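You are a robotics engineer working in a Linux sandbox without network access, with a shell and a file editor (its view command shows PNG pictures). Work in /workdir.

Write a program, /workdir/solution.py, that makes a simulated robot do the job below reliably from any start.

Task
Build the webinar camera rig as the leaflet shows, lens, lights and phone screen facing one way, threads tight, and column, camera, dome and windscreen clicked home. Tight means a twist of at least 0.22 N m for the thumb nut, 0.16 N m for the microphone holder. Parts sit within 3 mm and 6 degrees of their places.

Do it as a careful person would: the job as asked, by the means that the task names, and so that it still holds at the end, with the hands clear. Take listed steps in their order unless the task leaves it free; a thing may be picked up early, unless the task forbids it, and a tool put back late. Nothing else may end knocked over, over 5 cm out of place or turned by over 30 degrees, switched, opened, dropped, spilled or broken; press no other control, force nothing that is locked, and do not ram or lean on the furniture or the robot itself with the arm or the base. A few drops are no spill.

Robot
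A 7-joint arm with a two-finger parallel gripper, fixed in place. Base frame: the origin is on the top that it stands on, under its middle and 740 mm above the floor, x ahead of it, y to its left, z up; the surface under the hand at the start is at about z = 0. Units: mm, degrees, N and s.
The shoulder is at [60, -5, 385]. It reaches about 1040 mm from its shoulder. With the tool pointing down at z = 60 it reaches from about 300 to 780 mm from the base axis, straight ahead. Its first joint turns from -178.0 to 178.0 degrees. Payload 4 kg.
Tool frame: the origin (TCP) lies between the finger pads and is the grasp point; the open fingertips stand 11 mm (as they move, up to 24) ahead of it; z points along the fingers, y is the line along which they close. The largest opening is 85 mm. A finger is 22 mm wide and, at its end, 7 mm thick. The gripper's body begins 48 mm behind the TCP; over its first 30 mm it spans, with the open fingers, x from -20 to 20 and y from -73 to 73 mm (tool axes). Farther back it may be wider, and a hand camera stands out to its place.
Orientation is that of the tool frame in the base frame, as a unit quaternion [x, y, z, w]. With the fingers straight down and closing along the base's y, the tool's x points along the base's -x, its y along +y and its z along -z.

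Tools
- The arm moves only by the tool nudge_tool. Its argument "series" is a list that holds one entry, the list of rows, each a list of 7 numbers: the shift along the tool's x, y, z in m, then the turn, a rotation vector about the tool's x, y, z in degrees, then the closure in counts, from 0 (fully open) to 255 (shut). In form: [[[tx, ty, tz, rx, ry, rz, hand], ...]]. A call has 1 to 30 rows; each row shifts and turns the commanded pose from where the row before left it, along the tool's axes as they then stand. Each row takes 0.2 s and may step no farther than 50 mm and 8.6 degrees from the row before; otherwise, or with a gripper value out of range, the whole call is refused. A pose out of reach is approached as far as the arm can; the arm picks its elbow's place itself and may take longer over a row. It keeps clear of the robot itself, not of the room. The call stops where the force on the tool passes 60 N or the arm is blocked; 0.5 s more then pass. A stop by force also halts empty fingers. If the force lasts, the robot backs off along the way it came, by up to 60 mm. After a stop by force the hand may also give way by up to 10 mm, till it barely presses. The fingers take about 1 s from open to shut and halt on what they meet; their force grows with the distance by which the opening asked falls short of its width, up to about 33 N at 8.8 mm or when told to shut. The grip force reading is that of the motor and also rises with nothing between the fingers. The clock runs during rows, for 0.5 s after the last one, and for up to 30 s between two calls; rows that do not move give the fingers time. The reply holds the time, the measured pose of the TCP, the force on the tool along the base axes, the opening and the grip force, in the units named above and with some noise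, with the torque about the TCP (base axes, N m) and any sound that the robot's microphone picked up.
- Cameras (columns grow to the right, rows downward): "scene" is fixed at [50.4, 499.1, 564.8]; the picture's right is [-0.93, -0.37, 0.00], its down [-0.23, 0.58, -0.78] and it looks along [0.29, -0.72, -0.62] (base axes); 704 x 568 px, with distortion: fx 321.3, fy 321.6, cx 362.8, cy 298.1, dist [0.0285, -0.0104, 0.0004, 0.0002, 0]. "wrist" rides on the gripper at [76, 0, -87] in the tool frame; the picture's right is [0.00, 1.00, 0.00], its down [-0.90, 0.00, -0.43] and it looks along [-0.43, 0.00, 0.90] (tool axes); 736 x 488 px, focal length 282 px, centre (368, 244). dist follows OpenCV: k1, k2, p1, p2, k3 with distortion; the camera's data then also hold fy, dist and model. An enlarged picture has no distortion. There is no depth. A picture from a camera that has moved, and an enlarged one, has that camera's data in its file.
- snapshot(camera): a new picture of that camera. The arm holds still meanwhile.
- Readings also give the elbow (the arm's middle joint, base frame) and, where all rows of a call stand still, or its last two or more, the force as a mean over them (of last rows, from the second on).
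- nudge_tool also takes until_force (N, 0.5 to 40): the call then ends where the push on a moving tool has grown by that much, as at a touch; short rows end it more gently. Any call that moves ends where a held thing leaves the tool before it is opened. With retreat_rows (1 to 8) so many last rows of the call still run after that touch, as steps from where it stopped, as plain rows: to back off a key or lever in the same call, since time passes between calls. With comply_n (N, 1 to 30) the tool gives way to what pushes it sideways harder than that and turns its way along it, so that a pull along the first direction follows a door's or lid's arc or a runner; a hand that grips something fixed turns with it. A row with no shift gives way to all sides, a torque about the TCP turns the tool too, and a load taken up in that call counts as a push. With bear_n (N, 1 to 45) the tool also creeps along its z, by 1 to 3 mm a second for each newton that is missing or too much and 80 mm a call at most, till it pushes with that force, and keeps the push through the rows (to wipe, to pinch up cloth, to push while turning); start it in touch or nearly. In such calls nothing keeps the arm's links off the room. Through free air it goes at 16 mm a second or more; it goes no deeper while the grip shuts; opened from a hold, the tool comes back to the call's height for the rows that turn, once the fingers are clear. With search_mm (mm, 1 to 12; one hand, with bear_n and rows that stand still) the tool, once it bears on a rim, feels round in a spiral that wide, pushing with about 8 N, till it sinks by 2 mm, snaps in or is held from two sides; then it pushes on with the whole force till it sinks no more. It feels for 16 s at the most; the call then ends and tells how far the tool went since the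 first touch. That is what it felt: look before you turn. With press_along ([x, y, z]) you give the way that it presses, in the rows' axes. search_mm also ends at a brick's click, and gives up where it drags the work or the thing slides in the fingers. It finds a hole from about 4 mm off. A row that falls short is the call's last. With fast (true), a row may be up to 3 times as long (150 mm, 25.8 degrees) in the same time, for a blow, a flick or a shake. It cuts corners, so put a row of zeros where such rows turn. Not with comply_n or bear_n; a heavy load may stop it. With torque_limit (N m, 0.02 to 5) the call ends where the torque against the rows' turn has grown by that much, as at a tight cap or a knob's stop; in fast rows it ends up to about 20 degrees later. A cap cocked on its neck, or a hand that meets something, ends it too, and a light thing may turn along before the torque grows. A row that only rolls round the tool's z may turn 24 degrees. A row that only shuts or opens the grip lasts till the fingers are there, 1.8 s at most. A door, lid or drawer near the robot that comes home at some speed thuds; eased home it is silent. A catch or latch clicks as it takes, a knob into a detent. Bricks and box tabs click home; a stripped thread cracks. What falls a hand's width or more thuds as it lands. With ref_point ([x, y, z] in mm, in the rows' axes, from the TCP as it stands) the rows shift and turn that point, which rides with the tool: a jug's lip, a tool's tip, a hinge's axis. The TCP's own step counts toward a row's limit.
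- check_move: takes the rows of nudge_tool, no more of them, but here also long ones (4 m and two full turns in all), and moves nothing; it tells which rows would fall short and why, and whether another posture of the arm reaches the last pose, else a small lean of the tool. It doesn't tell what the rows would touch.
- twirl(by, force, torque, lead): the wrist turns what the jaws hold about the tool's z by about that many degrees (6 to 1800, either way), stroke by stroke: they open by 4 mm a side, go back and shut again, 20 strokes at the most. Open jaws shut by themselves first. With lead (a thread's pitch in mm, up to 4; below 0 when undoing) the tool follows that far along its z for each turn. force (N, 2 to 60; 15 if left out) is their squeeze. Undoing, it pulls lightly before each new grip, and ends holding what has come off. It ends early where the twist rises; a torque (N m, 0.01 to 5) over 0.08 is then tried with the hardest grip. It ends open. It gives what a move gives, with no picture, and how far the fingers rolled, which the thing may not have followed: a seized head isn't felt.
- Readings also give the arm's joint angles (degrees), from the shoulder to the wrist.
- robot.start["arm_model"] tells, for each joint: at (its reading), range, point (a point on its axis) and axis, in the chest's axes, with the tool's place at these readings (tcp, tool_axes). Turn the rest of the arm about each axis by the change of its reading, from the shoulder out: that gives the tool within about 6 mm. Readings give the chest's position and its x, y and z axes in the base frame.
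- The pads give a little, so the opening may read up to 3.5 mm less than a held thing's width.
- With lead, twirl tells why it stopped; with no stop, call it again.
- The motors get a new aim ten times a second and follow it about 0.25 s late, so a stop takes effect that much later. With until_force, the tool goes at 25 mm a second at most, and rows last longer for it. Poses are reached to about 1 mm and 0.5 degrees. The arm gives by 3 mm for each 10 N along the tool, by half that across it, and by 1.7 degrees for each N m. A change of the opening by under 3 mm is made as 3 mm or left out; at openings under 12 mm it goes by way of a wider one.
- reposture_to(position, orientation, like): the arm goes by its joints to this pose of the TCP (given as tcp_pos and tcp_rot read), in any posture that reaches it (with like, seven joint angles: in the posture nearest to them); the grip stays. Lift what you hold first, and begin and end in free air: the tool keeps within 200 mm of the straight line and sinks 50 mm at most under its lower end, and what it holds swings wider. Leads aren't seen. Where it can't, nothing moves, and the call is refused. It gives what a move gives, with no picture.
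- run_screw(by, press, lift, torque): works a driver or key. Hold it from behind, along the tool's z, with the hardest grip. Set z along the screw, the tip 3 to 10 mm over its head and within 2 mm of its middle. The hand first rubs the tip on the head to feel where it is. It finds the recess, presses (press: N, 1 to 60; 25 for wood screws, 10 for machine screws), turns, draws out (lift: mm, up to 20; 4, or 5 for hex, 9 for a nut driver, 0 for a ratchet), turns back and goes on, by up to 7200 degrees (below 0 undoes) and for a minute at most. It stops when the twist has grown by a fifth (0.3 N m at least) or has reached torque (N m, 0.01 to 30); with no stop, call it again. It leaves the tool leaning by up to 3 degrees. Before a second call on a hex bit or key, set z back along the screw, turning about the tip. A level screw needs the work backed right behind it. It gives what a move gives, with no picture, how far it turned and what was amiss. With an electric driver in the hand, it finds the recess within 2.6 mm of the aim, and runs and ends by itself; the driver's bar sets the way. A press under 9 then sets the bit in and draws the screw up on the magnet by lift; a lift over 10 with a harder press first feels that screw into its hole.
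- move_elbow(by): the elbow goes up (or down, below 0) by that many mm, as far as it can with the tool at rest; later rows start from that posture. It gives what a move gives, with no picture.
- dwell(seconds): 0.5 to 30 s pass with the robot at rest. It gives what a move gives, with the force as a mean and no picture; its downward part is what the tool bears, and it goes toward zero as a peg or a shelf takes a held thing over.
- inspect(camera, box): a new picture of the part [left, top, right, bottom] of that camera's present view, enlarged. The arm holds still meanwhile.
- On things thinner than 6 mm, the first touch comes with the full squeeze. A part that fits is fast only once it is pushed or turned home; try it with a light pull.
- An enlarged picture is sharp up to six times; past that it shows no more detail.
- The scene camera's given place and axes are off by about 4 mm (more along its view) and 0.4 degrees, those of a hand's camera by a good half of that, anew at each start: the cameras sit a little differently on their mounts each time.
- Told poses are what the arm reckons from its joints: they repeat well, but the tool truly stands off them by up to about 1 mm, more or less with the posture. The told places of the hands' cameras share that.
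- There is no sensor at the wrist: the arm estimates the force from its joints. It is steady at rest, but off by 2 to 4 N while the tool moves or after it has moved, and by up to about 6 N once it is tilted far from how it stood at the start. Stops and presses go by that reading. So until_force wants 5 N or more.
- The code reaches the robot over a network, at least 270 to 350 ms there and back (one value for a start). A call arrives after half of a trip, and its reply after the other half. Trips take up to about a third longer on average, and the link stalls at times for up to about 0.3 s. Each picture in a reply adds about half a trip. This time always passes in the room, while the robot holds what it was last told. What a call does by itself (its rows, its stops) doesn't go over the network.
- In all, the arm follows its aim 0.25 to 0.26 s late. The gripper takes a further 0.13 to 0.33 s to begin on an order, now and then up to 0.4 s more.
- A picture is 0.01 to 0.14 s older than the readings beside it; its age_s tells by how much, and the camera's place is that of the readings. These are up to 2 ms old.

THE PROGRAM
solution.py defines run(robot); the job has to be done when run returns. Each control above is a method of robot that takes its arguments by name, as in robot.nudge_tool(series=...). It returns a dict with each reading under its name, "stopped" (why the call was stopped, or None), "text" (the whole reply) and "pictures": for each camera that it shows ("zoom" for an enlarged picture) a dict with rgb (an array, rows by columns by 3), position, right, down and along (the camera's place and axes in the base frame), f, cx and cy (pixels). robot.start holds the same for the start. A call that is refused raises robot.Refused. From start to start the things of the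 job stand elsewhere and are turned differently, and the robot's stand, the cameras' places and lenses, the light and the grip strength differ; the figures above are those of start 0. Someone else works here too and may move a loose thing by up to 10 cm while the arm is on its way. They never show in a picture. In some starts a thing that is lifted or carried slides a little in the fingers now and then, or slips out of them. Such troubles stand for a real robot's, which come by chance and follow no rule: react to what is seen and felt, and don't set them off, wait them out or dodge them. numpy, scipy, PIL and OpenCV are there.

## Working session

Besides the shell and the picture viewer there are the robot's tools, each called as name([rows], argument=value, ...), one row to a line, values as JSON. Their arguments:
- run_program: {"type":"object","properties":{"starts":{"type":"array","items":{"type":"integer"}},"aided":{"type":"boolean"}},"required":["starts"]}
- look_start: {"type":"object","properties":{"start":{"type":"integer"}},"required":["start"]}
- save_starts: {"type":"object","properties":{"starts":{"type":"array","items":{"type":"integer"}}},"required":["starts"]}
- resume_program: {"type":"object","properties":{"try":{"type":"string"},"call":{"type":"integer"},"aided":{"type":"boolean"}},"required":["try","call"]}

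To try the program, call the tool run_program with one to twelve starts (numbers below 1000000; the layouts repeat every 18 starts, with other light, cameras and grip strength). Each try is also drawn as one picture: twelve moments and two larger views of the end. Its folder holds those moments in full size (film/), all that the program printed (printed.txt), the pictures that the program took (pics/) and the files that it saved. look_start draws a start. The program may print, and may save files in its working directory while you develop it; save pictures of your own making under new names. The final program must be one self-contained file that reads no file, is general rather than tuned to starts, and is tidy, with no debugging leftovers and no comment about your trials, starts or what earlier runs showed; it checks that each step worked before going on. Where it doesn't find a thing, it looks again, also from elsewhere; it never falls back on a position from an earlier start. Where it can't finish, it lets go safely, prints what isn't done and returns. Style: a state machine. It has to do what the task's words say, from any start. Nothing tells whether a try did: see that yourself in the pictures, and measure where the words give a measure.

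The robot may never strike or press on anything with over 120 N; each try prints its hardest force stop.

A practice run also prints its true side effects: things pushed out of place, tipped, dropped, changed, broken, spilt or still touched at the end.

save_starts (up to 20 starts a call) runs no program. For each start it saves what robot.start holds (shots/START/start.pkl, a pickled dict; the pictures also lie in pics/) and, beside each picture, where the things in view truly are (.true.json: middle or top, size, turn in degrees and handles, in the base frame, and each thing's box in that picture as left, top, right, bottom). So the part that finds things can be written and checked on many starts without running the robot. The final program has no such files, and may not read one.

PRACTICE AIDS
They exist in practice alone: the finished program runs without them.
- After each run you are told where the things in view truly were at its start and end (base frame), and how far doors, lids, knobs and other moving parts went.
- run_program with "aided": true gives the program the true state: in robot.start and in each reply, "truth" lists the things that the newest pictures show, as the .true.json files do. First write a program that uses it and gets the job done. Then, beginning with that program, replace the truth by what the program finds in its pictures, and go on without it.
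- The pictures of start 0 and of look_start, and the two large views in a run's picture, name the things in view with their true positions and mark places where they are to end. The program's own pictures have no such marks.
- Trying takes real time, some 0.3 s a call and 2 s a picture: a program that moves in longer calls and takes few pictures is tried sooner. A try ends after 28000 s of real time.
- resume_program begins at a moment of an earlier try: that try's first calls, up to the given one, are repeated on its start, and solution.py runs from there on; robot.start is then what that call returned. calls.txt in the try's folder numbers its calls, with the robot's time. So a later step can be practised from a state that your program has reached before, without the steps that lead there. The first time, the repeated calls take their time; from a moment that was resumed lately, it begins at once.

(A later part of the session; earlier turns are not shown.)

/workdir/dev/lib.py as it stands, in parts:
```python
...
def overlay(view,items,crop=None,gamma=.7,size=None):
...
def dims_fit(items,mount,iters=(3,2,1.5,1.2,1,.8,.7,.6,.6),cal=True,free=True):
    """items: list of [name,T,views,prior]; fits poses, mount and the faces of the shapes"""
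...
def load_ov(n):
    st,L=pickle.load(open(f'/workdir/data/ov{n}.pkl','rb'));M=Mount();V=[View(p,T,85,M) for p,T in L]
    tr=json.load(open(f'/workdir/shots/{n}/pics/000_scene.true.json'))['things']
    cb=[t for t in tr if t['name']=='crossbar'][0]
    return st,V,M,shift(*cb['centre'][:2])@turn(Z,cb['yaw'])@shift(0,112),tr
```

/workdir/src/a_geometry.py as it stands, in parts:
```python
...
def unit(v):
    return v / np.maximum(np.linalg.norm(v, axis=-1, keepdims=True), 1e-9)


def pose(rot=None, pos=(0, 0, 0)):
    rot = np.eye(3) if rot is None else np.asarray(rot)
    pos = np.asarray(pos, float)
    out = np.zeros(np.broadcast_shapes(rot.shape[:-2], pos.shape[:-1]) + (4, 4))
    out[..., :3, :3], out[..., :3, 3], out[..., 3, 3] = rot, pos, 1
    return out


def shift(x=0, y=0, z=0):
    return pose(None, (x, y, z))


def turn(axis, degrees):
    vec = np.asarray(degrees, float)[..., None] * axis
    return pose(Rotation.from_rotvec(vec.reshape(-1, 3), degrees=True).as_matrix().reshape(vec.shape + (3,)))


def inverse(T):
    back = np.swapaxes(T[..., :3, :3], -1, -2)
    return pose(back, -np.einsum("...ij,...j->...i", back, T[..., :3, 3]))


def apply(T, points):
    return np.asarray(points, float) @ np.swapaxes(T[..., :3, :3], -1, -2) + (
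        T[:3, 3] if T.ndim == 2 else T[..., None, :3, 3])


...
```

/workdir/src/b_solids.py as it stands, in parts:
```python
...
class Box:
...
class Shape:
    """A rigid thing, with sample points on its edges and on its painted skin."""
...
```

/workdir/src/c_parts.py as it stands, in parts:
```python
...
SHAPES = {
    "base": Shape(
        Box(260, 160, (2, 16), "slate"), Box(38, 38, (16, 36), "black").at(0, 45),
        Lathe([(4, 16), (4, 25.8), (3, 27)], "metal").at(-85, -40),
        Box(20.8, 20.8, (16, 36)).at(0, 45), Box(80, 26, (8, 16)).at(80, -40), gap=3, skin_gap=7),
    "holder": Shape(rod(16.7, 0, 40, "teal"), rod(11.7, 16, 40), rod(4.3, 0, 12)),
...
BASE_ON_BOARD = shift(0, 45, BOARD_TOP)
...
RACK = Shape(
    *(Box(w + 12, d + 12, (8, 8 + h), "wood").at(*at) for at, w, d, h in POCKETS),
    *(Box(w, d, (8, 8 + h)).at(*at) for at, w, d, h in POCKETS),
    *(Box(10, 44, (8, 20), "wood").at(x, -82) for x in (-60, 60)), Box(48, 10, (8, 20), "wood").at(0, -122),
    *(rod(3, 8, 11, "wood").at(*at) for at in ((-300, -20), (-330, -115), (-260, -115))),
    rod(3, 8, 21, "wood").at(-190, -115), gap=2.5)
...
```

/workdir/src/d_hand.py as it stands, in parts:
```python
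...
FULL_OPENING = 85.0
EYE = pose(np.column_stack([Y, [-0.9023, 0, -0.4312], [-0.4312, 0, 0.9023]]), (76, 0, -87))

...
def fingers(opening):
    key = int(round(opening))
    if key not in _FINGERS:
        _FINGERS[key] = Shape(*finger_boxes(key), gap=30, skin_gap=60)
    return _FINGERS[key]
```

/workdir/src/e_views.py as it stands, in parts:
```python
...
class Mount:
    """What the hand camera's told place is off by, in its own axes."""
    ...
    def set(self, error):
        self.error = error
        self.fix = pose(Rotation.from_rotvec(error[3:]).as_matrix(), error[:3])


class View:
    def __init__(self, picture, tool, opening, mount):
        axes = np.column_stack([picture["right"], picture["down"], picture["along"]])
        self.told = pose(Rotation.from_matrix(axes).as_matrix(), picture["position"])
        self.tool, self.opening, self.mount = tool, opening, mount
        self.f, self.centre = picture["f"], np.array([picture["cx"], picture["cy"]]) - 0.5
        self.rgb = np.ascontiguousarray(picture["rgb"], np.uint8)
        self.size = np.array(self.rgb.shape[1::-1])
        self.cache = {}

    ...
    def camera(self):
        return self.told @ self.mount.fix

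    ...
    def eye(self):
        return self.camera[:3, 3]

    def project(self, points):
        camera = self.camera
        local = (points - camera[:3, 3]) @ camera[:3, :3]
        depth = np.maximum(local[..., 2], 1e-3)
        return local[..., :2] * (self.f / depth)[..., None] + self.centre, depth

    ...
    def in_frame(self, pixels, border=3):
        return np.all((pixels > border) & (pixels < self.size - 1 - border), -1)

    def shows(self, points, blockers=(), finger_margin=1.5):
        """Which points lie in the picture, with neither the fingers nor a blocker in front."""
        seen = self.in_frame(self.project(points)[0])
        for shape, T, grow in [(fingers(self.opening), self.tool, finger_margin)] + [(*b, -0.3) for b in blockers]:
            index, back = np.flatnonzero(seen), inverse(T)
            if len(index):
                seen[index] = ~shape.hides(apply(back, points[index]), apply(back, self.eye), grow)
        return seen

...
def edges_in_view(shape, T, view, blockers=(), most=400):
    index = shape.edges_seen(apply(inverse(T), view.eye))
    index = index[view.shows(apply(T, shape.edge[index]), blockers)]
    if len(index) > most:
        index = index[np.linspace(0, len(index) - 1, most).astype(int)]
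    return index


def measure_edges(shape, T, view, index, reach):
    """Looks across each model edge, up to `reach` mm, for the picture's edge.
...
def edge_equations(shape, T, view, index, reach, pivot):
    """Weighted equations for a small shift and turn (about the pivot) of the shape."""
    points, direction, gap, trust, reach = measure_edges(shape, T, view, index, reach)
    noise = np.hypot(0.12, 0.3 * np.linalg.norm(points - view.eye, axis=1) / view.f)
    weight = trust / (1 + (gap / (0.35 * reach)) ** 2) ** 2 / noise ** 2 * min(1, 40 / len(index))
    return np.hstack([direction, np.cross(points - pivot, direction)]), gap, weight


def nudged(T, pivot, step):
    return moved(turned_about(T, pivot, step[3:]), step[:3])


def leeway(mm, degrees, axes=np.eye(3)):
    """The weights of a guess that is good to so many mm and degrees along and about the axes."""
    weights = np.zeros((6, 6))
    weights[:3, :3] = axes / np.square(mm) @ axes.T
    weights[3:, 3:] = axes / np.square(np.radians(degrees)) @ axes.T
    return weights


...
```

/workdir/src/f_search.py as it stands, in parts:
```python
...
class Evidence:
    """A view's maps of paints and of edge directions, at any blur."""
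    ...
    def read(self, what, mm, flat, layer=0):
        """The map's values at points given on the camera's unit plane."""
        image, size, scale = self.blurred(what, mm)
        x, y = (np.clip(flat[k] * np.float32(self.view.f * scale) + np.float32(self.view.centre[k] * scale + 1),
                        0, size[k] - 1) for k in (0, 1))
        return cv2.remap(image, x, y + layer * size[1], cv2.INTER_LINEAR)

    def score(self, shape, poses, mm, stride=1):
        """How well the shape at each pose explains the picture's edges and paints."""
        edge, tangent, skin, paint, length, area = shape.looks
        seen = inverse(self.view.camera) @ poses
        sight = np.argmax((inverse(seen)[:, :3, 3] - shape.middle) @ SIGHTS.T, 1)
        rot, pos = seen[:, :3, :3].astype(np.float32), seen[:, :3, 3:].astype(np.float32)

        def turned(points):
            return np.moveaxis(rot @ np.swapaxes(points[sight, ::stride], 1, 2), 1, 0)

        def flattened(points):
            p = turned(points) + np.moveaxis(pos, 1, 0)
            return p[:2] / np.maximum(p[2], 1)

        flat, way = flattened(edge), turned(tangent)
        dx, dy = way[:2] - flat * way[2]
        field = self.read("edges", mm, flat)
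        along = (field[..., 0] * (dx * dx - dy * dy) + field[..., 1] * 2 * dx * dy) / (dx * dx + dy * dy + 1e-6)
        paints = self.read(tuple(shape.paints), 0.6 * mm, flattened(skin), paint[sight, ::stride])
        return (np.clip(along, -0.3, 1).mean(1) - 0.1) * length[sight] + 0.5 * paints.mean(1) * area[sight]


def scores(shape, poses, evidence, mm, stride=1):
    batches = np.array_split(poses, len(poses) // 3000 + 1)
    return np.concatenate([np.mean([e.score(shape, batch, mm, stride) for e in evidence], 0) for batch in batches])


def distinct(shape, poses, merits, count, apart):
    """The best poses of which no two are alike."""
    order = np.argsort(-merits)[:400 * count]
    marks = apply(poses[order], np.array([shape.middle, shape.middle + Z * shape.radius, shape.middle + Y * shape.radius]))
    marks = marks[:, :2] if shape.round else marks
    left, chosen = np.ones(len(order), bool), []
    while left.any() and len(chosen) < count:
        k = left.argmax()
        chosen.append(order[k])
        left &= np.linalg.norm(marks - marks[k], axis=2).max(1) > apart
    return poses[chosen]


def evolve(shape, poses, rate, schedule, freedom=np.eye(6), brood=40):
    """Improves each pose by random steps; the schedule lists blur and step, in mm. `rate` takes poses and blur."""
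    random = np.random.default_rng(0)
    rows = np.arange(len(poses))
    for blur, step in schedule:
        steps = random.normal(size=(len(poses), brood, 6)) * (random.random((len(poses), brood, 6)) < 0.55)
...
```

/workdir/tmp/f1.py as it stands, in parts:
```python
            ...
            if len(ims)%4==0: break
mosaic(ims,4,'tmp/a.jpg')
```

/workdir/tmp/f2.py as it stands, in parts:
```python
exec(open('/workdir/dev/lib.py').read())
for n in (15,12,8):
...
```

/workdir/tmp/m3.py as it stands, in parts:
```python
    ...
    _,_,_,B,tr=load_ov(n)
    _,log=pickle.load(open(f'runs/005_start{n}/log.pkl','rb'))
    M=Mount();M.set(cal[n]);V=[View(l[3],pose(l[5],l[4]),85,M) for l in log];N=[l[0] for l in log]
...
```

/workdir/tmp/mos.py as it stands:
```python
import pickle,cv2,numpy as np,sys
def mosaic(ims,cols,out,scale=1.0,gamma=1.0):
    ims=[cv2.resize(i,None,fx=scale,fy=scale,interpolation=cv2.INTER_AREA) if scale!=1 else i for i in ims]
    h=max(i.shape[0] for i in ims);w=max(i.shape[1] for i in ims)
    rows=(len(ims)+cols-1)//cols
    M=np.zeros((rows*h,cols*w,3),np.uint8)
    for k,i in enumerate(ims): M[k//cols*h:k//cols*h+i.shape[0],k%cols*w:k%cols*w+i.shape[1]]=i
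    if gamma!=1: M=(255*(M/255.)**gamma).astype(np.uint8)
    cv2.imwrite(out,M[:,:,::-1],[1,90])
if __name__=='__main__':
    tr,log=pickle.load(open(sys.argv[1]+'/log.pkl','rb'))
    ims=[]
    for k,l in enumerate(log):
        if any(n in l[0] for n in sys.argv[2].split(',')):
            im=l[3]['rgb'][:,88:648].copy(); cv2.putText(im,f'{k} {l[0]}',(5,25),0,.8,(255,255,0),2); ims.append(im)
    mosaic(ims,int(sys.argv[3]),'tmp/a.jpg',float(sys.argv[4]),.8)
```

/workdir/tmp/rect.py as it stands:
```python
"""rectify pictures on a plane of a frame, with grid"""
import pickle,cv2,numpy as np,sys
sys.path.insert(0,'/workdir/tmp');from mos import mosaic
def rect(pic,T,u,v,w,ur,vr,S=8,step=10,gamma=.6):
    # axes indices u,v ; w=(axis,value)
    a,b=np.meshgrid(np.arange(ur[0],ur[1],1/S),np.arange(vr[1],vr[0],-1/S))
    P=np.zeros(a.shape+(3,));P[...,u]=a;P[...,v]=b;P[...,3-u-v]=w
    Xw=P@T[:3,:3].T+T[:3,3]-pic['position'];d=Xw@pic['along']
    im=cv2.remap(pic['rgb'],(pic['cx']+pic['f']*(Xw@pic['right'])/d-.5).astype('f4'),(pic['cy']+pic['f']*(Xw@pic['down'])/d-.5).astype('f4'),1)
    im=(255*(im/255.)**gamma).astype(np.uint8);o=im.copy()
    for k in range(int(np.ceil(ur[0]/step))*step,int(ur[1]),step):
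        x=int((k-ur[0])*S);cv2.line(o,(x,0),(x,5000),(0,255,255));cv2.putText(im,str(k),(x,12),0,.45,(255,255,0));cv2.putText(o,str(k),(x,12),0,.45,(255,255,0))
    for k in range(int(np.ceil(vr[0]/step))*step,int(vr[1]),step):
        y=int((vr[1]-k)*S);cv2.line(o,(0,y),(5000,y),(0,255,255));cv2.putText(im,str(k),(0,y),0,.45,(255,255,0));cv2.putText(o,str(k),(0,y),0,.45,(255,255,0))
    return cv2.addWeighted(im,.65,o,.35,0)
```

```bash
cd /workdir
cat > tmp/f3.py <<'EOF'
exec(open('/workdir/dev/lib.py').read())
log=pickle.load(open('runs/010_start15/log.pkl','rb'))
print(log[0][0]['position'].tolist(),log[0][0]['right'].tolist(),Rotation.from_matrix(log[0][1][:3,:3]).as_quat().tolist())
g=[cv2.Laplacian(cv2.GaussianBlur(p['rgb'][:,:,1].astype(np.float32),(0,0),1.5),-1) for p,_ in log]
for k in (1,4,7): 
    r=cv2.matchTemplate(g[k][250:,520:],g[1][300:440,580:700],cv2.TM_CCOEFF_NORMED);print(cv2.minMaxLoc(r)[1:4:2])
def resid(items):
    o=[]
    for n,T,vs,_ in items:
        for v in vs:
            idx=edges_in_view(SHAPES[n],T,v)
            if len(idx)<30: continue
            J,g,w=edge_equations(SHAPES[n],T,v,idx,1.5,apply(T,SHAPES[n].middle));J=J[:,:3]@v.camera[:3,:2]
            o.append(np.linalg.solve(J.T*w@J+np.eye(2),J.T@(w*g)))
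    return np.sqrt(np.mean(np.square(o),0))
for n in (6,12):
  _,_,_,B,tr=load_ov(n)
  _,log=pickle.load(open(f'runs/005_start{n}/log.pkl','rb'))
  for mode in (0,1):
    M=Mount();V=[View(l[3],pose(l[5],l[4]),85,M) for l in log]
    if mode:
        for v in V: v.told=v.tool@EYE
    tight=leeway([1,1,.5],.1)
    items=[['base',B@BASE_ON_BOARD,V[0:9],tight],['crossbar',B@shift(0,-82,20),V[9:15],tight]]
    dims_fit(items,M,free=False,iters=(5,4,3,2,1.5,1));print(n,mode,resid(items),items[0][1][2,3])
for n in (1,8,11,15,16):
  for mode in (0,1):
    st,V,M,B,tr=load_ov(n)
    if mode:
        for v in V: v.told=v.tool@EYE
    SHAPES['rack']=RACK
    items=[['base',B@BASE_ON_BOARD,V,tight],['crossbar',B@shift(0,-82,20),V,tight],['rack',B,V,tight]]
    dims_fit(items,M,free=False,iters=(5,4,3,2,1.5,1));print(n,mode,resid(items),(inverse(B)@items[0][1])[:3,3])
EOF
timeout 550 python3 tmp/f3.py
```

```text
[423.9, 250.8, 285.4] [0.7671, 0.6414, -0.0033] [0.42507396930654895, 0.9051575111115925, -0.001000174045427174, -0.001000174045427174]
(1.0, (60, 50))
(0.9333440065383911, (60, 50))
(0.8059276938438416, (60, 50))
mount [-0.08  4.05 -1.9 ] [ 0.29 -0.02  0.21]
6 0 [0.15 0.09] 8.412573151161702
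mount [-0.48  2.86 -1.6 ] [0.19 0.06 0.2 ]
6 1 [0.16 0.09] 8.496622990627353
mount [-0.07  1.12 -4.42] [ 0.02 -0.18  0.09]
12 0 [0.08 0.08] 7.5656872360290395
mount [ 1.41  0.95 -4.45] [-0.03 -0.44  0.03]
12 1 [0.18 0.1 ] 8.009540196023133
mount [ 1.26 -0.17  1.28] [-0.18  0.08 -0.04]
1 0 [0.11 0.12] [-0.12 45.8   8.12]
mount [1.68 0.32 2.7 ] [ 0.08 -0.01  0.03]
1 1 [0.15 0.17] [ 0.6  44.97  8.04]
mount [-1.3  -1.93  4.57] [-0.17  0.14  0.12]
8 0 [0.15 0.12] [-1.12 45.95  7.23]
mount [-0.97 -0.71  3.39] [-0.12  0.05  0.12]
8 1 [0.11 0.19] [ 0.04 46.05  8.35]
mount [-3.83 -3.08  0.83] [0.01 0.33 0.21]
11 0 [0.09 0.1 ] [ 2.7  41.68  6.46]
mount [-2.9  -3.66 -1.43] [-0.15  0.22  0.12]
11 1 [0.1  0.08] [ 1.45 41.85  8.77]
mount [-1.02  1.68 -2.18] [-0.22  0.15  0.13]
15 0 [0.09 0.05] [-0.55 45.1   7.12]
mount [-2.36  3.83 -2.02] [0.21 0.26 0.23]
15 1 [0.11 0.18] [ 0.22 44.41  8.64]
mount [-0.65 -4.4   0.38] [-0.28 -0.06  0.15]
16 0 [0.09 0.09] [ 0.07 42.99  6.95]
mount [-0.54 -4.12  0.29] [-0.05 -0.06 -0.25]
16 1 [0.13 0.13] [ 1.24 42.98  7.18]
```

```bash
cd /workdir && cat > tmp/f2.py <<'EOF'
exec(open('/workdir/dev/lib.py').read())
log=pickle.load(open('runs/010_start15/log.pkl','rb'))
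for p,T in log[2::3]: print(T[:3,3],p['position']-(T@EYE)[:3,3])
for n in (15,11,16):
    st,V,M,B,tr=load_ov(n)
    v0=View(st['pictures']['wrist'],pose(Rotation.from_quat(st['tcp_rot']).as_matrix(),st['tcp_pos']),85,M)
    for v in [v0]+V:
        print(n,v.tool[:3,3],v.told[:3,3]-(v.tool@EYE)[:3,3],v.tool[:3,0],v.tool[:3,2])
_,log=pickle.load(open(f'runs/005_start6/log.pkl','rb'))
for l in log[:15]: T=pose(l[5],l[4]);print(l[0],T[:3,3],l[3]['position']-(T@EYE)[:3,3],(l[3]['position']-(T@EYE)[:3,3])@T[:3,:3])
EOF
timeout 550 python3 tmp/f2.py
```

```text
[471.4 193.2 199. ] [ 1.17 -0.85 -0.67]
[571.9  34.7 218.6] [ 0.99 -0.61 -0.64]
[531.8 113.7 179.1] [ 0.81 -0.51 -0.41]
15 [531.7 113.9 258.7] [ 0.5 -1.  -0.5] [-1.  0.  0.] [ 0.  0. -1.]
15 [663.8 356.9 326. ] [ 1.38 -2.08 -0.78] [-0.9   0.43 -0.04] [ 0.09  0.1  -0.99]
15 [527.2 494.3 268.2] [ 0.2  -0.99  0.05] [-0.78  0.16 -0.61] [ 0.54 -0.32 -0.77]
15 [717.6 177.5 235.7] [ 0.82 -1.7  -1.23] [-0.03  0.73  0.68] [-0.13  0.67 -0.73]
15 [395.6 351.  254.2] [ 1.39 -1.26 -0.68] [-0.35  0.93  0.07] [ 0.02  0.08 -1.  ]
15 [511.9 275.3 189.2] [ 0.62 -0.64 -0.77] [0.14 0.91 0.39] [-0.52  0.41 -0.75]
15 [111.7 374.4 306.3] [ 1.22 -1.03 -0.6 ] [-0.65  0.76  0.06] [-0.04  0.05 -1.  ]
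15 [245.  361.  259.5] [ 0.78 -0.96 -0.4 ] [0.   0.99 0.11] [-0.54  0.09 -0.84]
15 [ 33.4 514.7 280.6] [ 0.69 -0.16 -0.29] [-0.14  0.87 -0.47] [ 0.21 -0.43 -0.88]
11 [391.  377.9 267.3] [ 1.27 -0.35 -0.65] [-1.  0. -0.] [ 0. -0. -1.]
11 [621.1 378.2 328.5] [ 1.2  -0.64 -0.6 ] [-0.99  0.1  -0.07] [ 0.07  0.05 -1.  ]
11 [689.1 183.1 235.6] [ 0.84 -0.24 -0.38] [-0.36  0.65  0.67] [-0.18  0.66 -0.73]
11 [505.7 500.9 281.6] [-0.17  0.22 -0.1 ] [-0.27  0.81 -0.52] [ 0.42 -0.38 -0.82]
11 [365.2 361.6 255.4] [ 1.15 -0.65 -0.64] [-0.65  0.76  0.07] [-0.04  0.06 -1.  ]
11 [478.7 282.5 180.2] [ 1.31 -0.9  -0.57] [-0.16  0.82  0.55] [-0.57  0.38 -0.73]
11 [ 75.6 392.5 307.4] [ 1.12 -0.99 -0.39] [-0.87  0.5   0.07] [-0.07  0.02 -1.  ]
11 [229.  378.3 237.3] [ 0.39 -0.52 -0.21] [-0.51  0.73  0.46] [-0.62  0.05 -0.78]
11 [ 76.3 511.  285.5] [ 0.62 -0.3   0.18] [-0.66  0.7  -0.26] [-0.08 -0.41 -0.91]
16 [382.8 242.1 317.7] [ 1.07  1.   -0.35] [-1.  0. -0.] [ 0.  0. -1.]
16 [133.1 383.4 304.7] [ 0.86  0.79 -0.52] [-0.98 -0.17  0.1 ] [-0.09 -0.09 -0.99]
16 [291.8 366.2 225.5] [ 1.02  0.91 -0.56] [-0.75  0.13  0.65] [-0.66 -0.05 -0.75]
16 [ 69.4 484.3 278.6] [ 0.74  0.54 -0.42] [-0.73  0.55 -0.4 ] [ 0.12 -0.48 -0.87]
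16 [415.8 311.4 256. ] [ 0.18  1.54 -0.76] [-0.65  0.76  0.07] [-0.04  0.06 -1.  ]
16 [512.3 226.6 190.3] [ 0.26  0.58 -0.82] [0.13 0.91 0.4 ] [-0.52  0.4  -0.76]
16 [661.5 300.6 323.6] [ 0.67  0.66 -0.69] [-0.02  1.    0.09] [ 0.06  0.09 -0.99]
16 [695.5 129.3 239.1] [ 0.75  0.19 -1.42] [0.31 0.72 0.62] [-0.06  0.67 -0.74]
16 [536.7 443.6 274.3] [0.21 1.81 0.4 ] [ 0.04  0.91 -0.4 ] [ 0.46 -0.37 -0.8 ]
socket [393.7 265.9 215.5] [ 0.36  0.72 -0.14] [-0.74  0.34 -0.09]
socket [300.3 297.9 188.1] [ 0.75  0.84 -0.34] [-0.28  1.05  0.43]
socket [353.6 329.5 199.1] [-0.06  1.18 -0.57] [1.15 0.5  0.39]
stud [479.5 345.8 206.2] [ 0.56  0.66 -0.58] [-0.98  0.15  0.3 ]
stud [384.4 375.2 178.6] [ 0.52  1.28 -0.53] [0.11 1.38 0.51]
stud [533.7 291.7 189. ] [ 0.41  0.8  -0.62] [-0.1  -0.88  0.64]
recess [323.3 346.5 200.9] [ 0.68  1.07 -0.35] [-1.31  0.11 -0.04]
recess [224.3 354.6 173.6] [ 0.48  0.84 -0.77] [-0.13  0.89  0.84]
recess [388.3 306.6 183.8] [ 0.43  1.02 -0.75] [ 0.04 -1.11  0.75]
cbmid [393.1 461.7 213.1] [ 0.84  0.93 -0.42] [-1.31 -0.14  0.03]
cbmid [429.7 368.4 185.5] [ 0.77  1.26 -0.82] [-0.57 -1.22  1.02]
cbmid [293.8 466.8 184.9] [ 0.33  1.34 -0.51] [-0.04  1.36  0.55]
cbR [272.5 432.1 216.3] [ 0.23  0.72 -0.39] [-0.83  0.12  0.15]
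cbR [323.8 346.8 188.4] [ 0.78  1.14 -0.23] [-0.42 -1.28  0.36]
cbR [173.8 420.6 188.2] [ 0.29  0.71 -0.49] [-0.18  0.69  0.57]
```

```bash
cd /workdir && python3 - <<'EOF'
s=open('src/e_views.py').read()
s=s.replace('''        self.tool, self.opening, self.mount = tool, opening, mount
''','''        self.tool, self.opening, self.mount = tool, opening, mount
        if tool is not None:
            self.tool = pose(self.told[:3, :3] @ EYE[:3, :3].T, tool[:3, 3])
            self.told = self.tool @ EYE
''')
s=s.replace('''        for shape, T, grow in [(fingers(self.opening), self.tool, finger_margin)] + [(*b, -0.3) for b in blockers]:''','''        hand = [] if self.tool is None or self.opening is None else [(fingers(self.opening), self.tool, finger_margin)]
        for shape, T, grow in hand + [(*b, -0.3) for b in blockers]:''')
open('src/e_views.py','w').write(s)
s=open('src/d_hand.py').read()
s=s.replace("EYE = pose(np.column_stack([Y, [-0.9023, 0, -0.4312], [-0.4312, 0, 0.9023]]), (76, 0, -87))","EYE = shift(76, 0, -87) @ turn(Y, -25.55) @ turn(Z, 90)")
open('src/d_hand.py','w').write(s)
EOF
cat > tmp/f4.py <<'EOF'
exec(open('/workdir/dev/lib.py').read())
import copy
print(EYE)
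def intool(v):
    w=copy.copy(v);w.told=EYE;w.tool=None;return w
def pads(h=42.5,t=9.5): return Shape(*[Box(22,sorted((s*a,s*b)),(z0,t),p) for s in(1,-1) for a,b,z0,p in((h,h+1.8,t-37.5,'black'),(h+1.8,h+7,t-37.5,'metal'))],gap=1.5)
SHAPES['pads']=pads();fixed=leeway(.001,.0001);E=[];ims=[]
for n in range(18):
    st,V,M,B,tr=load_ov(n);W=[intool(v) for v in V]
    sh=dims_fit([['pads',np.eye(4),W,fixed]],M,iters=(4,4,3,2,1.5,1,.7,.5),free=n%6==0);E.append(M.error)
    if n%6==0:
        v=max(W,key=lambda v:len(edges_in_view(SHAPES['pads'],np.eye(4),v)))
        ims.append(overlay(v,[(SHAPES['pads'],np.eye(4))],1.1,size=900,gamma=.5)[250:650])
E=np.array(E);print(E.mean(0)*[1,1,1,57,57,57],E.std(0)*[1,1,1,57,57,57])
mosaic(ims,1,'tmp/a.jpg')
EOF
timeout 550 python3 tmp/f4.py
```

```text
[[  0.    -0.9   -0.43  76.  ]
 [  1.     0.     0.     0.  ]
 [  0.    -0.43   0.9  -87.  ]
 [  0.     0.     0.     1.  ]]
pads: B[-12.1 11.9 41.9 44.0 -29.7 10.5] B[-10.1 8.2 44.0 49.5 -29.2 9.3] B[-11.9 12.1 -43.9 -42.5 -28.9 10.2] B[-11.9 9.6 -49.2 -43.9 -26.6 7.1] 
mount [ 0.58  1.41 -1.69] [ 0.3  -0.18 -0.1 ]
mount [1.91 0.7  1.03] [0.04 0.   0.02]
mount [-0.81  0.21 -0.96] [ 0.09 -0.03  0.14]
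mount [ 1.39  0.09 -3.73] [ 0.29 -0.56  1.19]
mount [0.62 2.49 0.59] [0.45 0.06 0.17]
mount [ 0.54  0.09 -0.31] [ 0.03 -0.03  0.04]
pads: B[-11.6 12.2 42.3 44.3 -28.9 10.3] B[-8.5 8.3 44.3 50.3 -28.7 9.8] B[-11.0 10.5 -44.8 -42.1 -29.1 9.8] B[-9.3 8.8 -50.0 -44.8 -28.4 9.2] 
mount [0.01 4.28 0.34] [0.3  0.04 0.06]
mount [1.33 0.44 1.17] [ 0.06  0.09 -0.07]
mount [-0.64 -1.03  2.51] [-0.05 -0.02  0.19]
mount [ 0.9   1.11 -1.33] [ 0.06 -0.09  0.05]
mount [ 0.79 -0.14  0.03] [-0.04  0.01  0.14]
mount [0.24 1.38 0.46] [ 0.23 -0.12 -0.81]
pads: B[-12.0 11.8 42.1 44.1 -29.0 9.9] B[-10.5 8.4 44.1 49.5 -28.2 8.3] B[-12.0 11.8 -44.2 -41.9 -29.0 10.0] B[-9.3 7.7 -49.8 -44.2 -29.4 9.4] 
mount [ 0.53  2.33 -1.59] [-0.07 -0.26  0.1 ]
mount [-0.47  0.29 -1.86] [ 0.16 -0.01 -0.12]
mount [-0.48  2.79 -1.5 ] [-0.07  0.01  0.17]
mount [-0.83  2.78 -1.77] [0.03 0.08 0.17]
mount [-1.23  1.53 -1.76] [ 0.71 -0.31 -0.81]
mount [0.32 0.56 0.95] [-0.08  0.1   0.15]
[ 0.26  1.18 -0.52  0.13 -0.07  0.04] [0.84 1.29 1.48 0.2  0.16 0.4 ]
```

View /workdir/tmp/a.jpg

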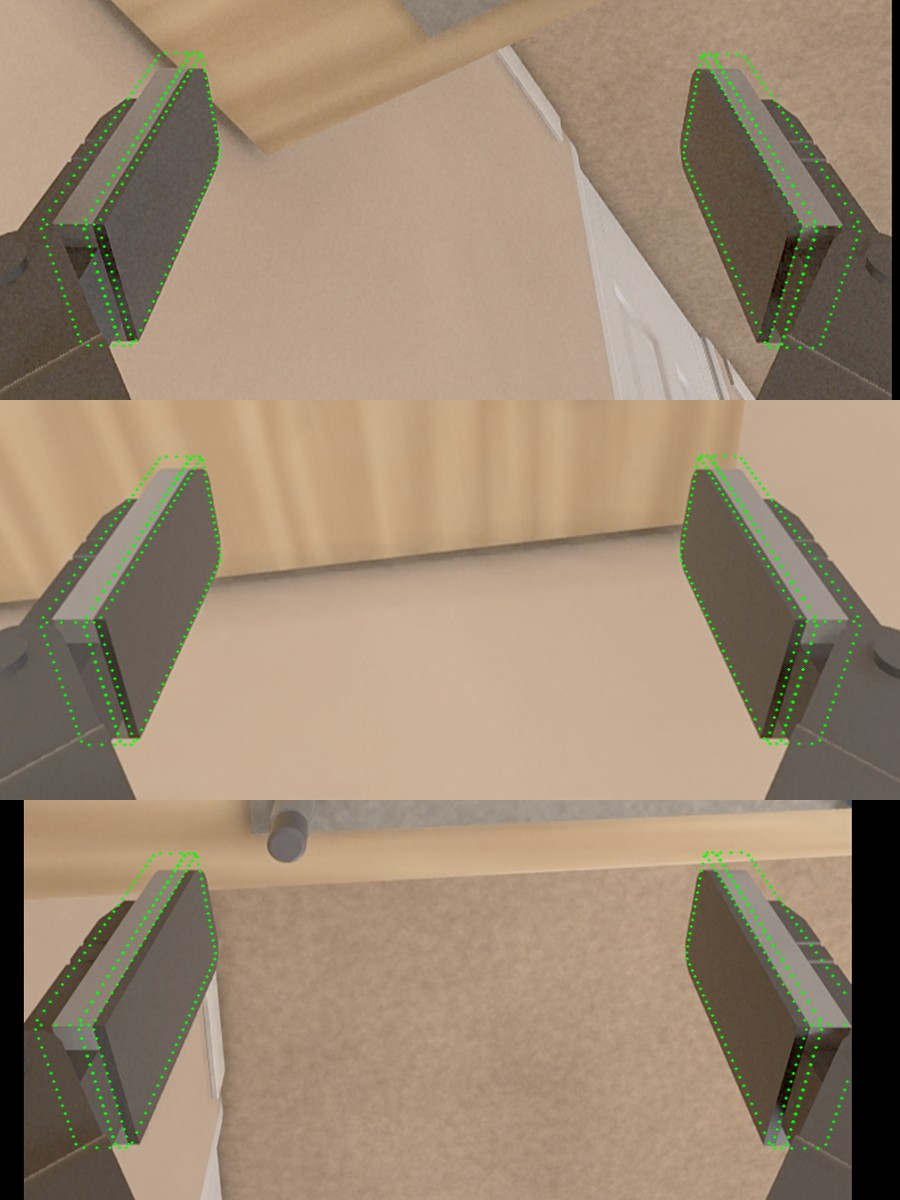

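```bash
cd /workdir && cat > tmp/f5.py <<'EOF'
exec(open('/workdir/dev/lib.py').read())
from rect import rect
ims=[]
for n in (5,13):
  st,V,M,B,tr=load_ov(n)
  for s in (1,-1):
    v=max(V,key=lambda v:v.f*v.in_frame(v.project(apply(v.tool,np.array([[11,s*50,-30],[-11,s*42,-30]])))[0]).all())
    pic=dict(rgb=v.rgb,position=EYE[:3,3],right=EYE[:3,0],down=EYE[:3,1],along=EYE[:3,2],f=v.f,cx=v.centre[0]+.5,cy=v.centre[1]+.5)
    ims.append(rect(pic,np.eye(4),0,2,s*42.5,(-16,16),(-36,16),S=12,step=5,gamma=.5))
    ims.append(rect(pic,np.eye(4),1,2,11,sorted((s*36,s*56)),(-36,16),S=12,step=5,gamma=.5))
mosaic([np.hstack(ims[k:k+4]) for k in (0,4)],1,'tmp/a.jpg')
EOF
timeout 550 python3 tmp/f5.py
```

```text
(no output)
```

View /workdir/tmp/a.jpg

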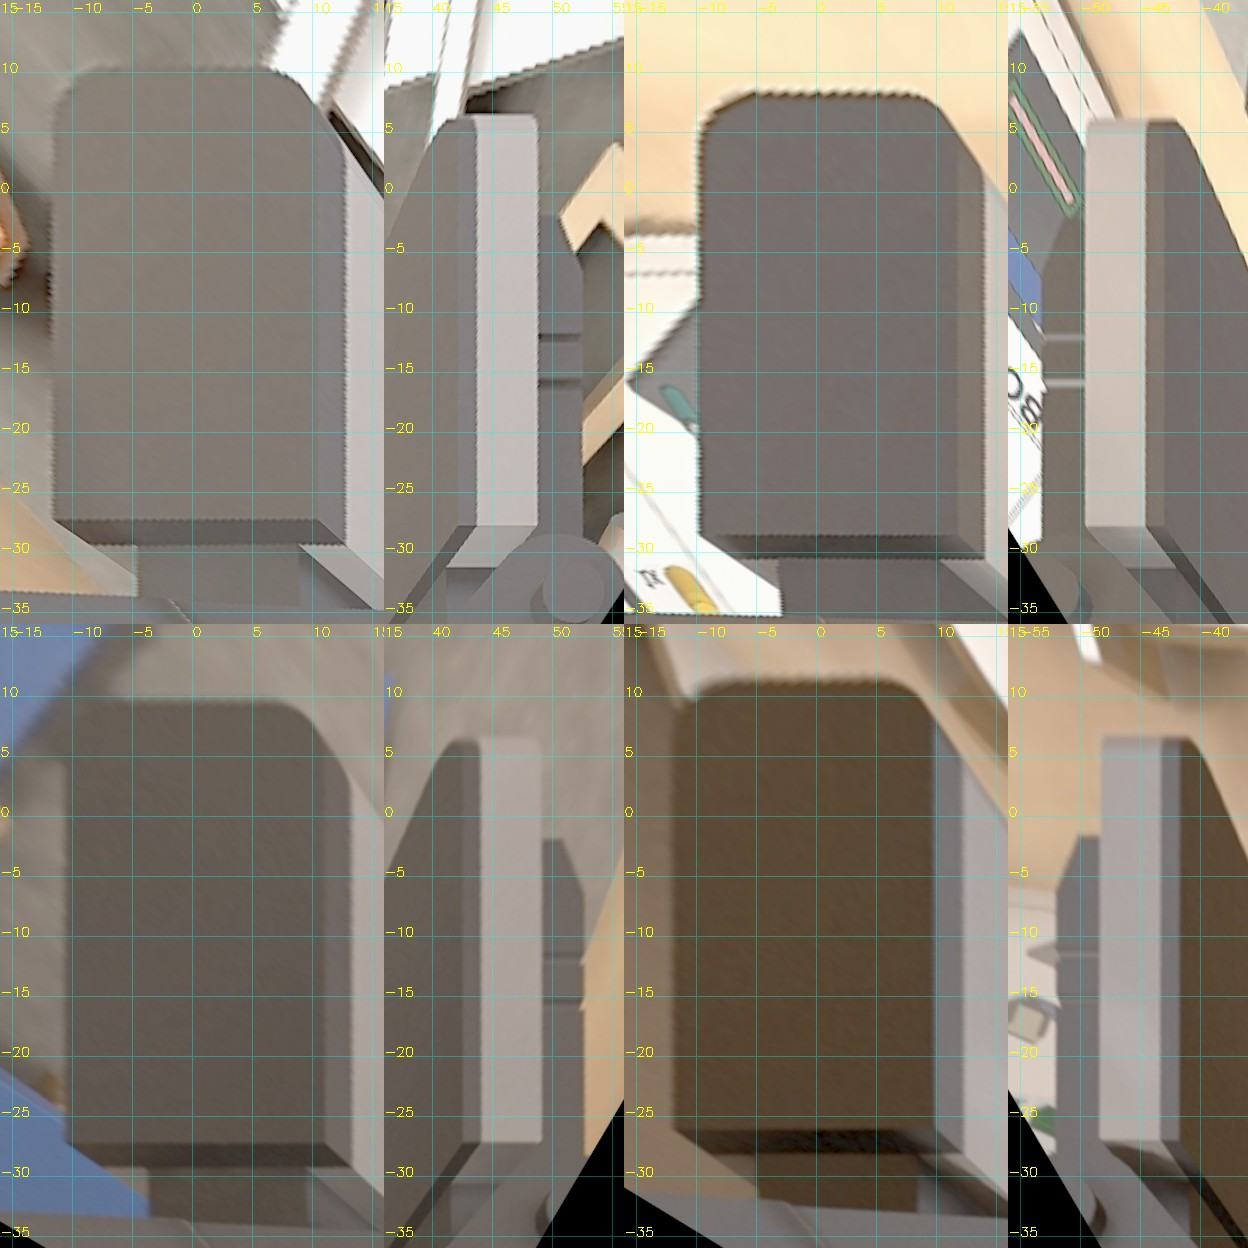

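```bash
cd /workdir && python3 - <<'EOF'
s=open('src/d_hand.py').read()
s+='''class PadLines:
    """The lines of the fully open fingers that stand out in the hand camera's pictures."""

    ENDS = np.array([[(-11, 42.5, -25), (-11, 42.5, 4)], [(-6, 42.5, 10.2), (5, 42.5, 10.2)],
                     [(11, 43, 6.4), (11, 48, 6.4)], [(11, 43.8, -26), (11, 43.8, 4)],
                     [(11, 49, -26), (11, 49, -4)], [(11, 44.5, -27.3), (11, 48.3, -27.3)]])

    def __init__(self):
        ends = np.concatenate([self.ENDS, self.ENDS * (1, -1, 1)])
        self.edge = np.concatenate([np.linspace(a, b, 10) for a, b in ends])
        self.tangent = np.repeat(unit(ends[:, 1] - ends[:, 0]), 10, 0)


'''
open('src/d_hand.py','w').write(s)
s=open('src/e_views.py').read()
s+='''def calibrate(views, board, fixed, reaches=(5, 4, 3, 2, 1.5, 1, 1, 0.7)):
    """Fits the camera's mount and the board's pose to the fingers and to the things that are fixed to the board."""
    mount, pads, priors = views[0].mount, PadLines(), (leeway([1.5, 1.5, 3], 0.25), leeway([50, 50, 0.7], [0.08, 0.08, 9]))
    for reach in np.repeat(reaches, 2):
        centre = board[:3, 3]
        A = np.block([[priors[0], np.zeros((6, 6))], [np.zeros((6, 6)), priors[1]]])
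        lean = Rotation.from_matrix(board[:3, :3]).apply(Z)
        b = -A @ np.r_[mount.error, 0, 0, centre[2], -lean[1], lean[0], 0]
        for view in views:
            shown = np.flatnonzero(view.in_frame(view.project(apply(view.tool, pads.edge))[0]))
            seen = [(shape, board @ T, edges_in_view(shape, board @ T, view), 1) for shape, T in fixed]
            for shape, T, index, on_board in [*seen, (pads, view.tool, shown, 0)]:
                if len(index) > 20:
                    J, gap, weight = edge_equations(shape, T, view, index, reach * (0.6 + 0.4 * on_board), centre)
                    turning = J[:, 3:] + np.cross(centre - view.eye, J[:, :3])
                    J = np.hstack([-J[:, :3] @ view.camera[:3, :3], -turning @ view.camera[:3, :3], on_board * J])
                    A += J.T * weight @ J
                    b += J.T @ (weight * gap)
        step = np.linalg.solve(A, b)
        mount.set(mount.error + step[:6])
        board = nudged(board, centre, step[6:])
    return board


'''
open('src/e_views.py','w').write(s)
EOF
cat > tmp/f6.py <<'EOF'
exec(open('/workdir/dev/lib.py').read())
E=[];F=[(RACK,np.eye(4)),(SHAPES['base'],BASE_ON_BOARD),(SHAPES['crossbar'],shift(0,-82,20))];cal={};pads=PadLines();R=[]
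for n in range(18):
    st,V,M,B,tr=load_ov(n);t=time.time()
    calibrate(V,B,[]);e0=M.error.copy();r=[]
    for v in V:
        i=np.flatnonzero(v.in_frame(v.project(apply(v.tool,pads.edge))[0]))
        if len(i)>20:
            _,d,g,w,_=measure_edges(pads,v.tool,v,i,1);a=np.full((120,3),np.nan);a[i[w>.5]]=((d@v.tool[:3,:3])*g[:,None])[w>.5];R.append(a)
    b=calibrate(V,B,F);D=inverse(B)@b;cal[n]=(M.error,b)
    E.append(np.r_[e0[:3],M.error[:3],np.degrees(M.error[3:]),D[:3,3],Rotation.from_matrix(D[:3,:3]).as_rotvec(degrees=True)]);print(n,E[-1],round(time.time()-t,1))
print(np.mean(E,0),np.std(E,0),sep='\n');print(np.nanmedian(np.array(R).reshape(-1,12,10,3),(0,2)))
pickle.dump(cal,open('data/cal2.pkl','wb'))
EOF
timeout 550 python3 tmp/f6.py
```

```text
0 [ 1.03  0.22 -3.08  1.08  0.36 -3.1   0.27 -0.21 -0.02  0.56 -0.81  0.74  0.1   0.02 -0.03] 1.7
1 [ 1.84  0.46  2.36  1.91  0.61  2.34  0.02 -0.02 -0.01  0.44  0.24  0.06  0.02 -0.01 -0.09] 1.7
2 [-0.74 -0.26  0.36 -0.73 -0.11  0.4  -0.07 -0.09  0.09  0.3   0.6   0.13 -0.03 -0.04  0.06] 1.6
3 [-0.84  0.44 -3.16 -1.13  0.51 -3.15  0.26  0.09 -0.09 -0.55  0.8  -0.63  0.14  0.09 -0.02] 1.7
4 [ 0.75  2.21  1.8   0.76  2.56  1.69  0.55  0.01  0.22  0.76  1.33  0.59  0.08 -0.    0.13] 1.6
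5 [ 0.61 -0.32  0.92  0.69 -0.14  0.96 -0.07 -0.08  0.12 -0.47  0.85 -0.02  0.09  0.04 -0.05] 1.9
6 [-0.08  3.18 -0.31  0.4   3.9  -0.46  0.41 -0.15  0.01  0.03  0.65  0.66  0.09  0.03 -0.15] 1.9
7 [ 1.36  0.12  2.5   1.45  0.27  2.46 -0.    0.06  0.01 -0.73 -0.2  -0.05  0.05 -0.   -0.01] 1.5
8 [-0.63 -1.2   3.84 -0.96 -1.21  3.84 -0.15  0.09  0.06  0.02  0.83  0.46  0.   -0.02  0.06] 1.7
9 [ 0.9   0.71 -0.1   0.72  1.07 -0.16  0.09 -0.02 -0.01 -0.98  0.34  0.25 -0.05 -0.02 -0.06] 1.6
10 [ 1.4   0.24  0.14 -1.8   1.74  5.94  0.02  0.09  0.25 -0.13 -0.39  0.09 -0.05  0.03 -0.04] 1.6
11 [-0.09 -0.29  1.57  0.86  0.3   1.36  0.08 -0.22  0.32  1.04 -1.96 -0.11  0.02  0.08 -0.4 ] 1.7
12 [ 0.34  0.8  -3.21  0.3   0.89 -3.22 -0.11 -0.22  0.05  0.69  0.11 -0.03  0.01 -0.05  0.01] 1.6
13 [-0.52  0.11 -0.49 -0.7   0.24 -0.48  0.16  0.13 -0.1  -0.15  0.39  0.07 -0.02  0.09 -0.02] 1.7
14 [ 0.47  0.9   0.29  0.05  3.11 -1.49 -0.27 -0.01  0.67  0.13 -0.16 -0.06  0.18 -0.03  0.09] 1.4
15 [-0.01  0.87 -0.35 -1.11  3.66 -2.69 -0.07  0.17  0.06 -0.27 -0.25  0.4  -0.09  0.08  0.11] 1.5
16 [ 0.38  2.57  0.83 -0.42  1.28  0.59  0.76 -0.33  0.01 -1.33  0.38 -0.74  0.04  0.24 -0.17] 1.7
17 [ 0.26  0.36  2.27  0.28  0.32  2.29 -0.2   0.11  0.12 -0.2  -0.02 -0.34  0.07  0.04 -0.06] 1.8
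[ 0.36  0.62  0.34  0.09  1.07  0.4   0.09 -0.03  0.1  -0.05  0.15  0.08  0.04  0.03 -0.04]
[0.75 1.05 1.93 0.98 1.36 2.47 0.26 0.14 0.17 0.61 0.72 0.39 0.07 0.07 0.12]
[[-0.01 -0.01  0.  ]
 [ 0.    0.02 -0.01]
 [ 0.01  0.    0.  ]
 [ 0.02  0.04  0.  ]
 [-0.03 -0.03 -0.  ]
 [ 0.   -0.    0.  ]
 [-0.01  0.02 -0.  ]
 [-0.   -0.01 -0.  ]
 [ 0.    0.    0.  ]
 [ 0.02 -0.03  0.  ]
 [-0.02  0.03 -0.  ]
 [ 0.01 -0.    0.01]]
```

```bash
cd /workdir && python3 - <<'EOF'
s=open('src/f_search.py').read()
old=s[s.index("        flat, way = flattened(edge), turned(tangent)"):s.index("def scores(")]
new='''        paints = self.read(tuple(shape.paints), 0.6 * mm, flattened(skin), paint[sight, ::stride])
        edges = self.along_edges(flattened(edge), turned(tangent), mm)
        return (edges.mean(1) - 0.1) * length[sight] + 0.5 * paints.mean(1) * area[sight]

    def along_edges(self, flat, way, mm):
        """How well points that run some way (in the camera's axes) lie on the picture's edges."""
        dx, dy = way[:2] - flat * way[2]
        field = self.read("edges", mm, flat)
        along = (field[..., 0] * (dx * dx - dy * dy) + field[..., 1] * 2 * dx * dy) / (dx * dx + dy * dy + 1e-6)
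        return np.clip(along, -0.3, 1)


def rough_mount(views):
    """The shift of the camera on its mount that puts the open fingers where the pictures show them."""
    pads = PadLines()
    shifts = np.array(list(itertools.product(np.arange(-6, 6.1, 0.6), np.arange(-6, 6.1, 0.6), range(-10, 11))))
    points = np.moveaxis(apply(inverse(EYE), pads.edge) - shifts[:, None], 2, 0).astype(np.float32)
    way = (pads.tangent @ EYE[:3, :3]).T[:, None]
    merit = 0
    for view in views:
        evidence = Evidence(view, np.zeros(3), 200)
        evidence.free = 1
        merit = merit + evidence.along_edges(points[:2] / points[2], way, 0.8).mean(1)
    return np.r_[shifts[merit.argmax()], 0, 0, 0]


'''
s=s.replace(old,new)
open('src/f_search.py','w').write(s)
s=open('src/e_views.py').read()
s=s.replace("reach * (0.6 + 0.4 * on_board)","reach if on_board else 0.7")
open('src/e_views.py','w').write(s)
s=open('src/d_hand.py').read()
s=s.replace("ends = np.concatenate([self.ENDS, self.ENDS * (1, -1, 1)])","ends = np.concatenate([self.ENDS, self.ENDS * (1, -1, 1)]) + (0, 0, 0)")
open('src/d_hand.py','w').write(s)
EOF
sed -i 's/calibrate(V,B,\[\]);e0/M.set(rough_mount(V));calibrate(V,B,[],(1,1));e0/' tmp/f6.py; timeout 550 python3 tmp/f6.py | head -20
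```

```text
0 [ 1.04  0.22 -3.07  1.08  0.36 -3.1   0.27 -0.21 -0.02  0.56 -0.81  0.73  0.1   0.02 -0.03] 2.6
1 [ 1.81  0.45  2.36  1.91  0.61  2.34  0.02 -0.02 -0.01  0.42  0.24  0.06  0.02 -0.01 -0.09] 2.6
2 [-0.76 -0.22  0.35 -0.74 -0.11  0.38 -0.07 -0.08  0.1   0.28  0.59  0.15 -0.03 -0.04  0.06] 2.8
3 [-0.89  0.46 -3.17 -1.14  0.52 -3.16  0.26  0.08 -0.09 -0.53  0.8  -0.62  0.14  0.09 -0.02] 2.5
4 [ 0.69  2.23  1.81  0.76  2.57  1.71  0.55  0.01  0.22  0.76  1.34  0.58  0.08 -0.    0.13] 2.6
5 [ 0.58 -0.3   0.93  0.7  -0.12  0.94 -0.06 -0.08  0.12 -0.44  0.87 -0.01  0.09  0.04 -0.05] 2.5
6 [-0.06  3.6  -0.47  0.41  3.92 -0.48  0.41 -0.15  0.01  0.03  0.65  0.68  0.09  0.03 -0.15] 2.5
7 [ 1.29  0.16  2.48  1.45  0.28  2.46 -0.    0.06  0.01 -0.74 -0.19 -0.04  0.05 -0.   -0.01] 2.2
8 [-0.64 -1.24  3.86 -0.95 -1.21  3.85 -0.14  0.09  0.07  0.02  0.83  0.46  0.01 -0.02  0.06] 2.3
9 [ 0.9   0.76 -0.1   0.71  1.08 -0.16  0.09 -0.02 -0.01 -0.99  0.35  0.25 -0.04 -0.02 -0.06] 2.2
10 [-1.8   1.44  5.83 -1.79  1.74  5.87  0.02  0.08  0.24 -0.11 -0.38  0.12 -0.04  0.03 -0.04] 2.5
11 [-3.96  0.91  2.78 -3.52  1.18  2.68  0.31 -0.34  0.1  -0.96  0.79  0.4  -0.02  0.05 -0.17] 2.5
12 [ 0.37  0.84 -3.21  0.29  0.89 -3.22 -0.11 -0.22  0.05  0.69  0.11 -0.03  0.01 -0.05  0.01] 2.3
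13 [-0.52  0.1  -0.49 -0.7   0.26 -0.5   0.17  0.13 -0.1  -0.13  0.4   0.08 -0.02  0.09 -0.01] 2.4
14 [-0.52  3.85 -2.25 -0.36  3.56 -2.21 -0.19 -0.04  0.17 -0.35  0.39  1.1  -0.02  0.04 -0.07] 2.3
15 [-0.92  3.5  -2.64 -1.09  3.67 -2.69 -0.07  0.16  0.06 -0.29 -0.24  0.38 -0.09  0.08  0.12] 2.3
16 [-2.22 -0.7  -1.84 -2.01 -0.41 -1.92  0.2  -0.12 -0.05 -0.73  0.19  0.2   0.02  0.22 -0.09] 2.2
17 [ 0.27  0.34  2.28  0.28  0.32  2.29 -0.2   0.11  0.12 -0.21 -0.03 -0.35  0.07  0.04 -0.06] 2.3
[-0.3   0.91  0.3  -0.26  1.06  0.28  0.08 -0.03  0.05 -0.15  0.33  0.23  0.02  0.03 -0.03]
[1.36 1.44 2.6  1.33 1.43 2.6  0.21 0.13 0.09 0.52 0.51 0.39 0.06 0.06 0.08]
```

```bash
cd /workdir && sed -i 's/ + (0, 0, 0)$/ + (0.7, 0, -0.1)/' src/d_hand.py && timeout 100 python3 - <<'EOF'
exec(open('/workdir/dev/lib.py').read())
ims=[]
for n in (1,4,7,8,12,14,2,5):
    st=pickle.load(open(f'shots/{n}/start.pkl','rb'));ims.append(st['pictures']['scene']['rgb'])
print({k:v for k,v in st['pictures']['scene'].items() if k!='rgb'})
mosaic(ims,4,'tmp/a.jpg',.7)
EOF
```

```text
{'position': array([220.1, 649.6, 564.4]), 'right': array([-0.96, -0.27,  0.  ]), 'down': array([-0.26,  0.9 , -0.35]), 'along': array([ 0.1 , -0.34, -0.94]), 'f': 288.6, 'cx': 362.8, 'cy': 298.1, 'fy': 288.8, 'dist': array([ 0.03, -0.01,  0.  ,  0.  ,  0.  ]), 'model': 'radial', 'age_s': 0.082}
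```

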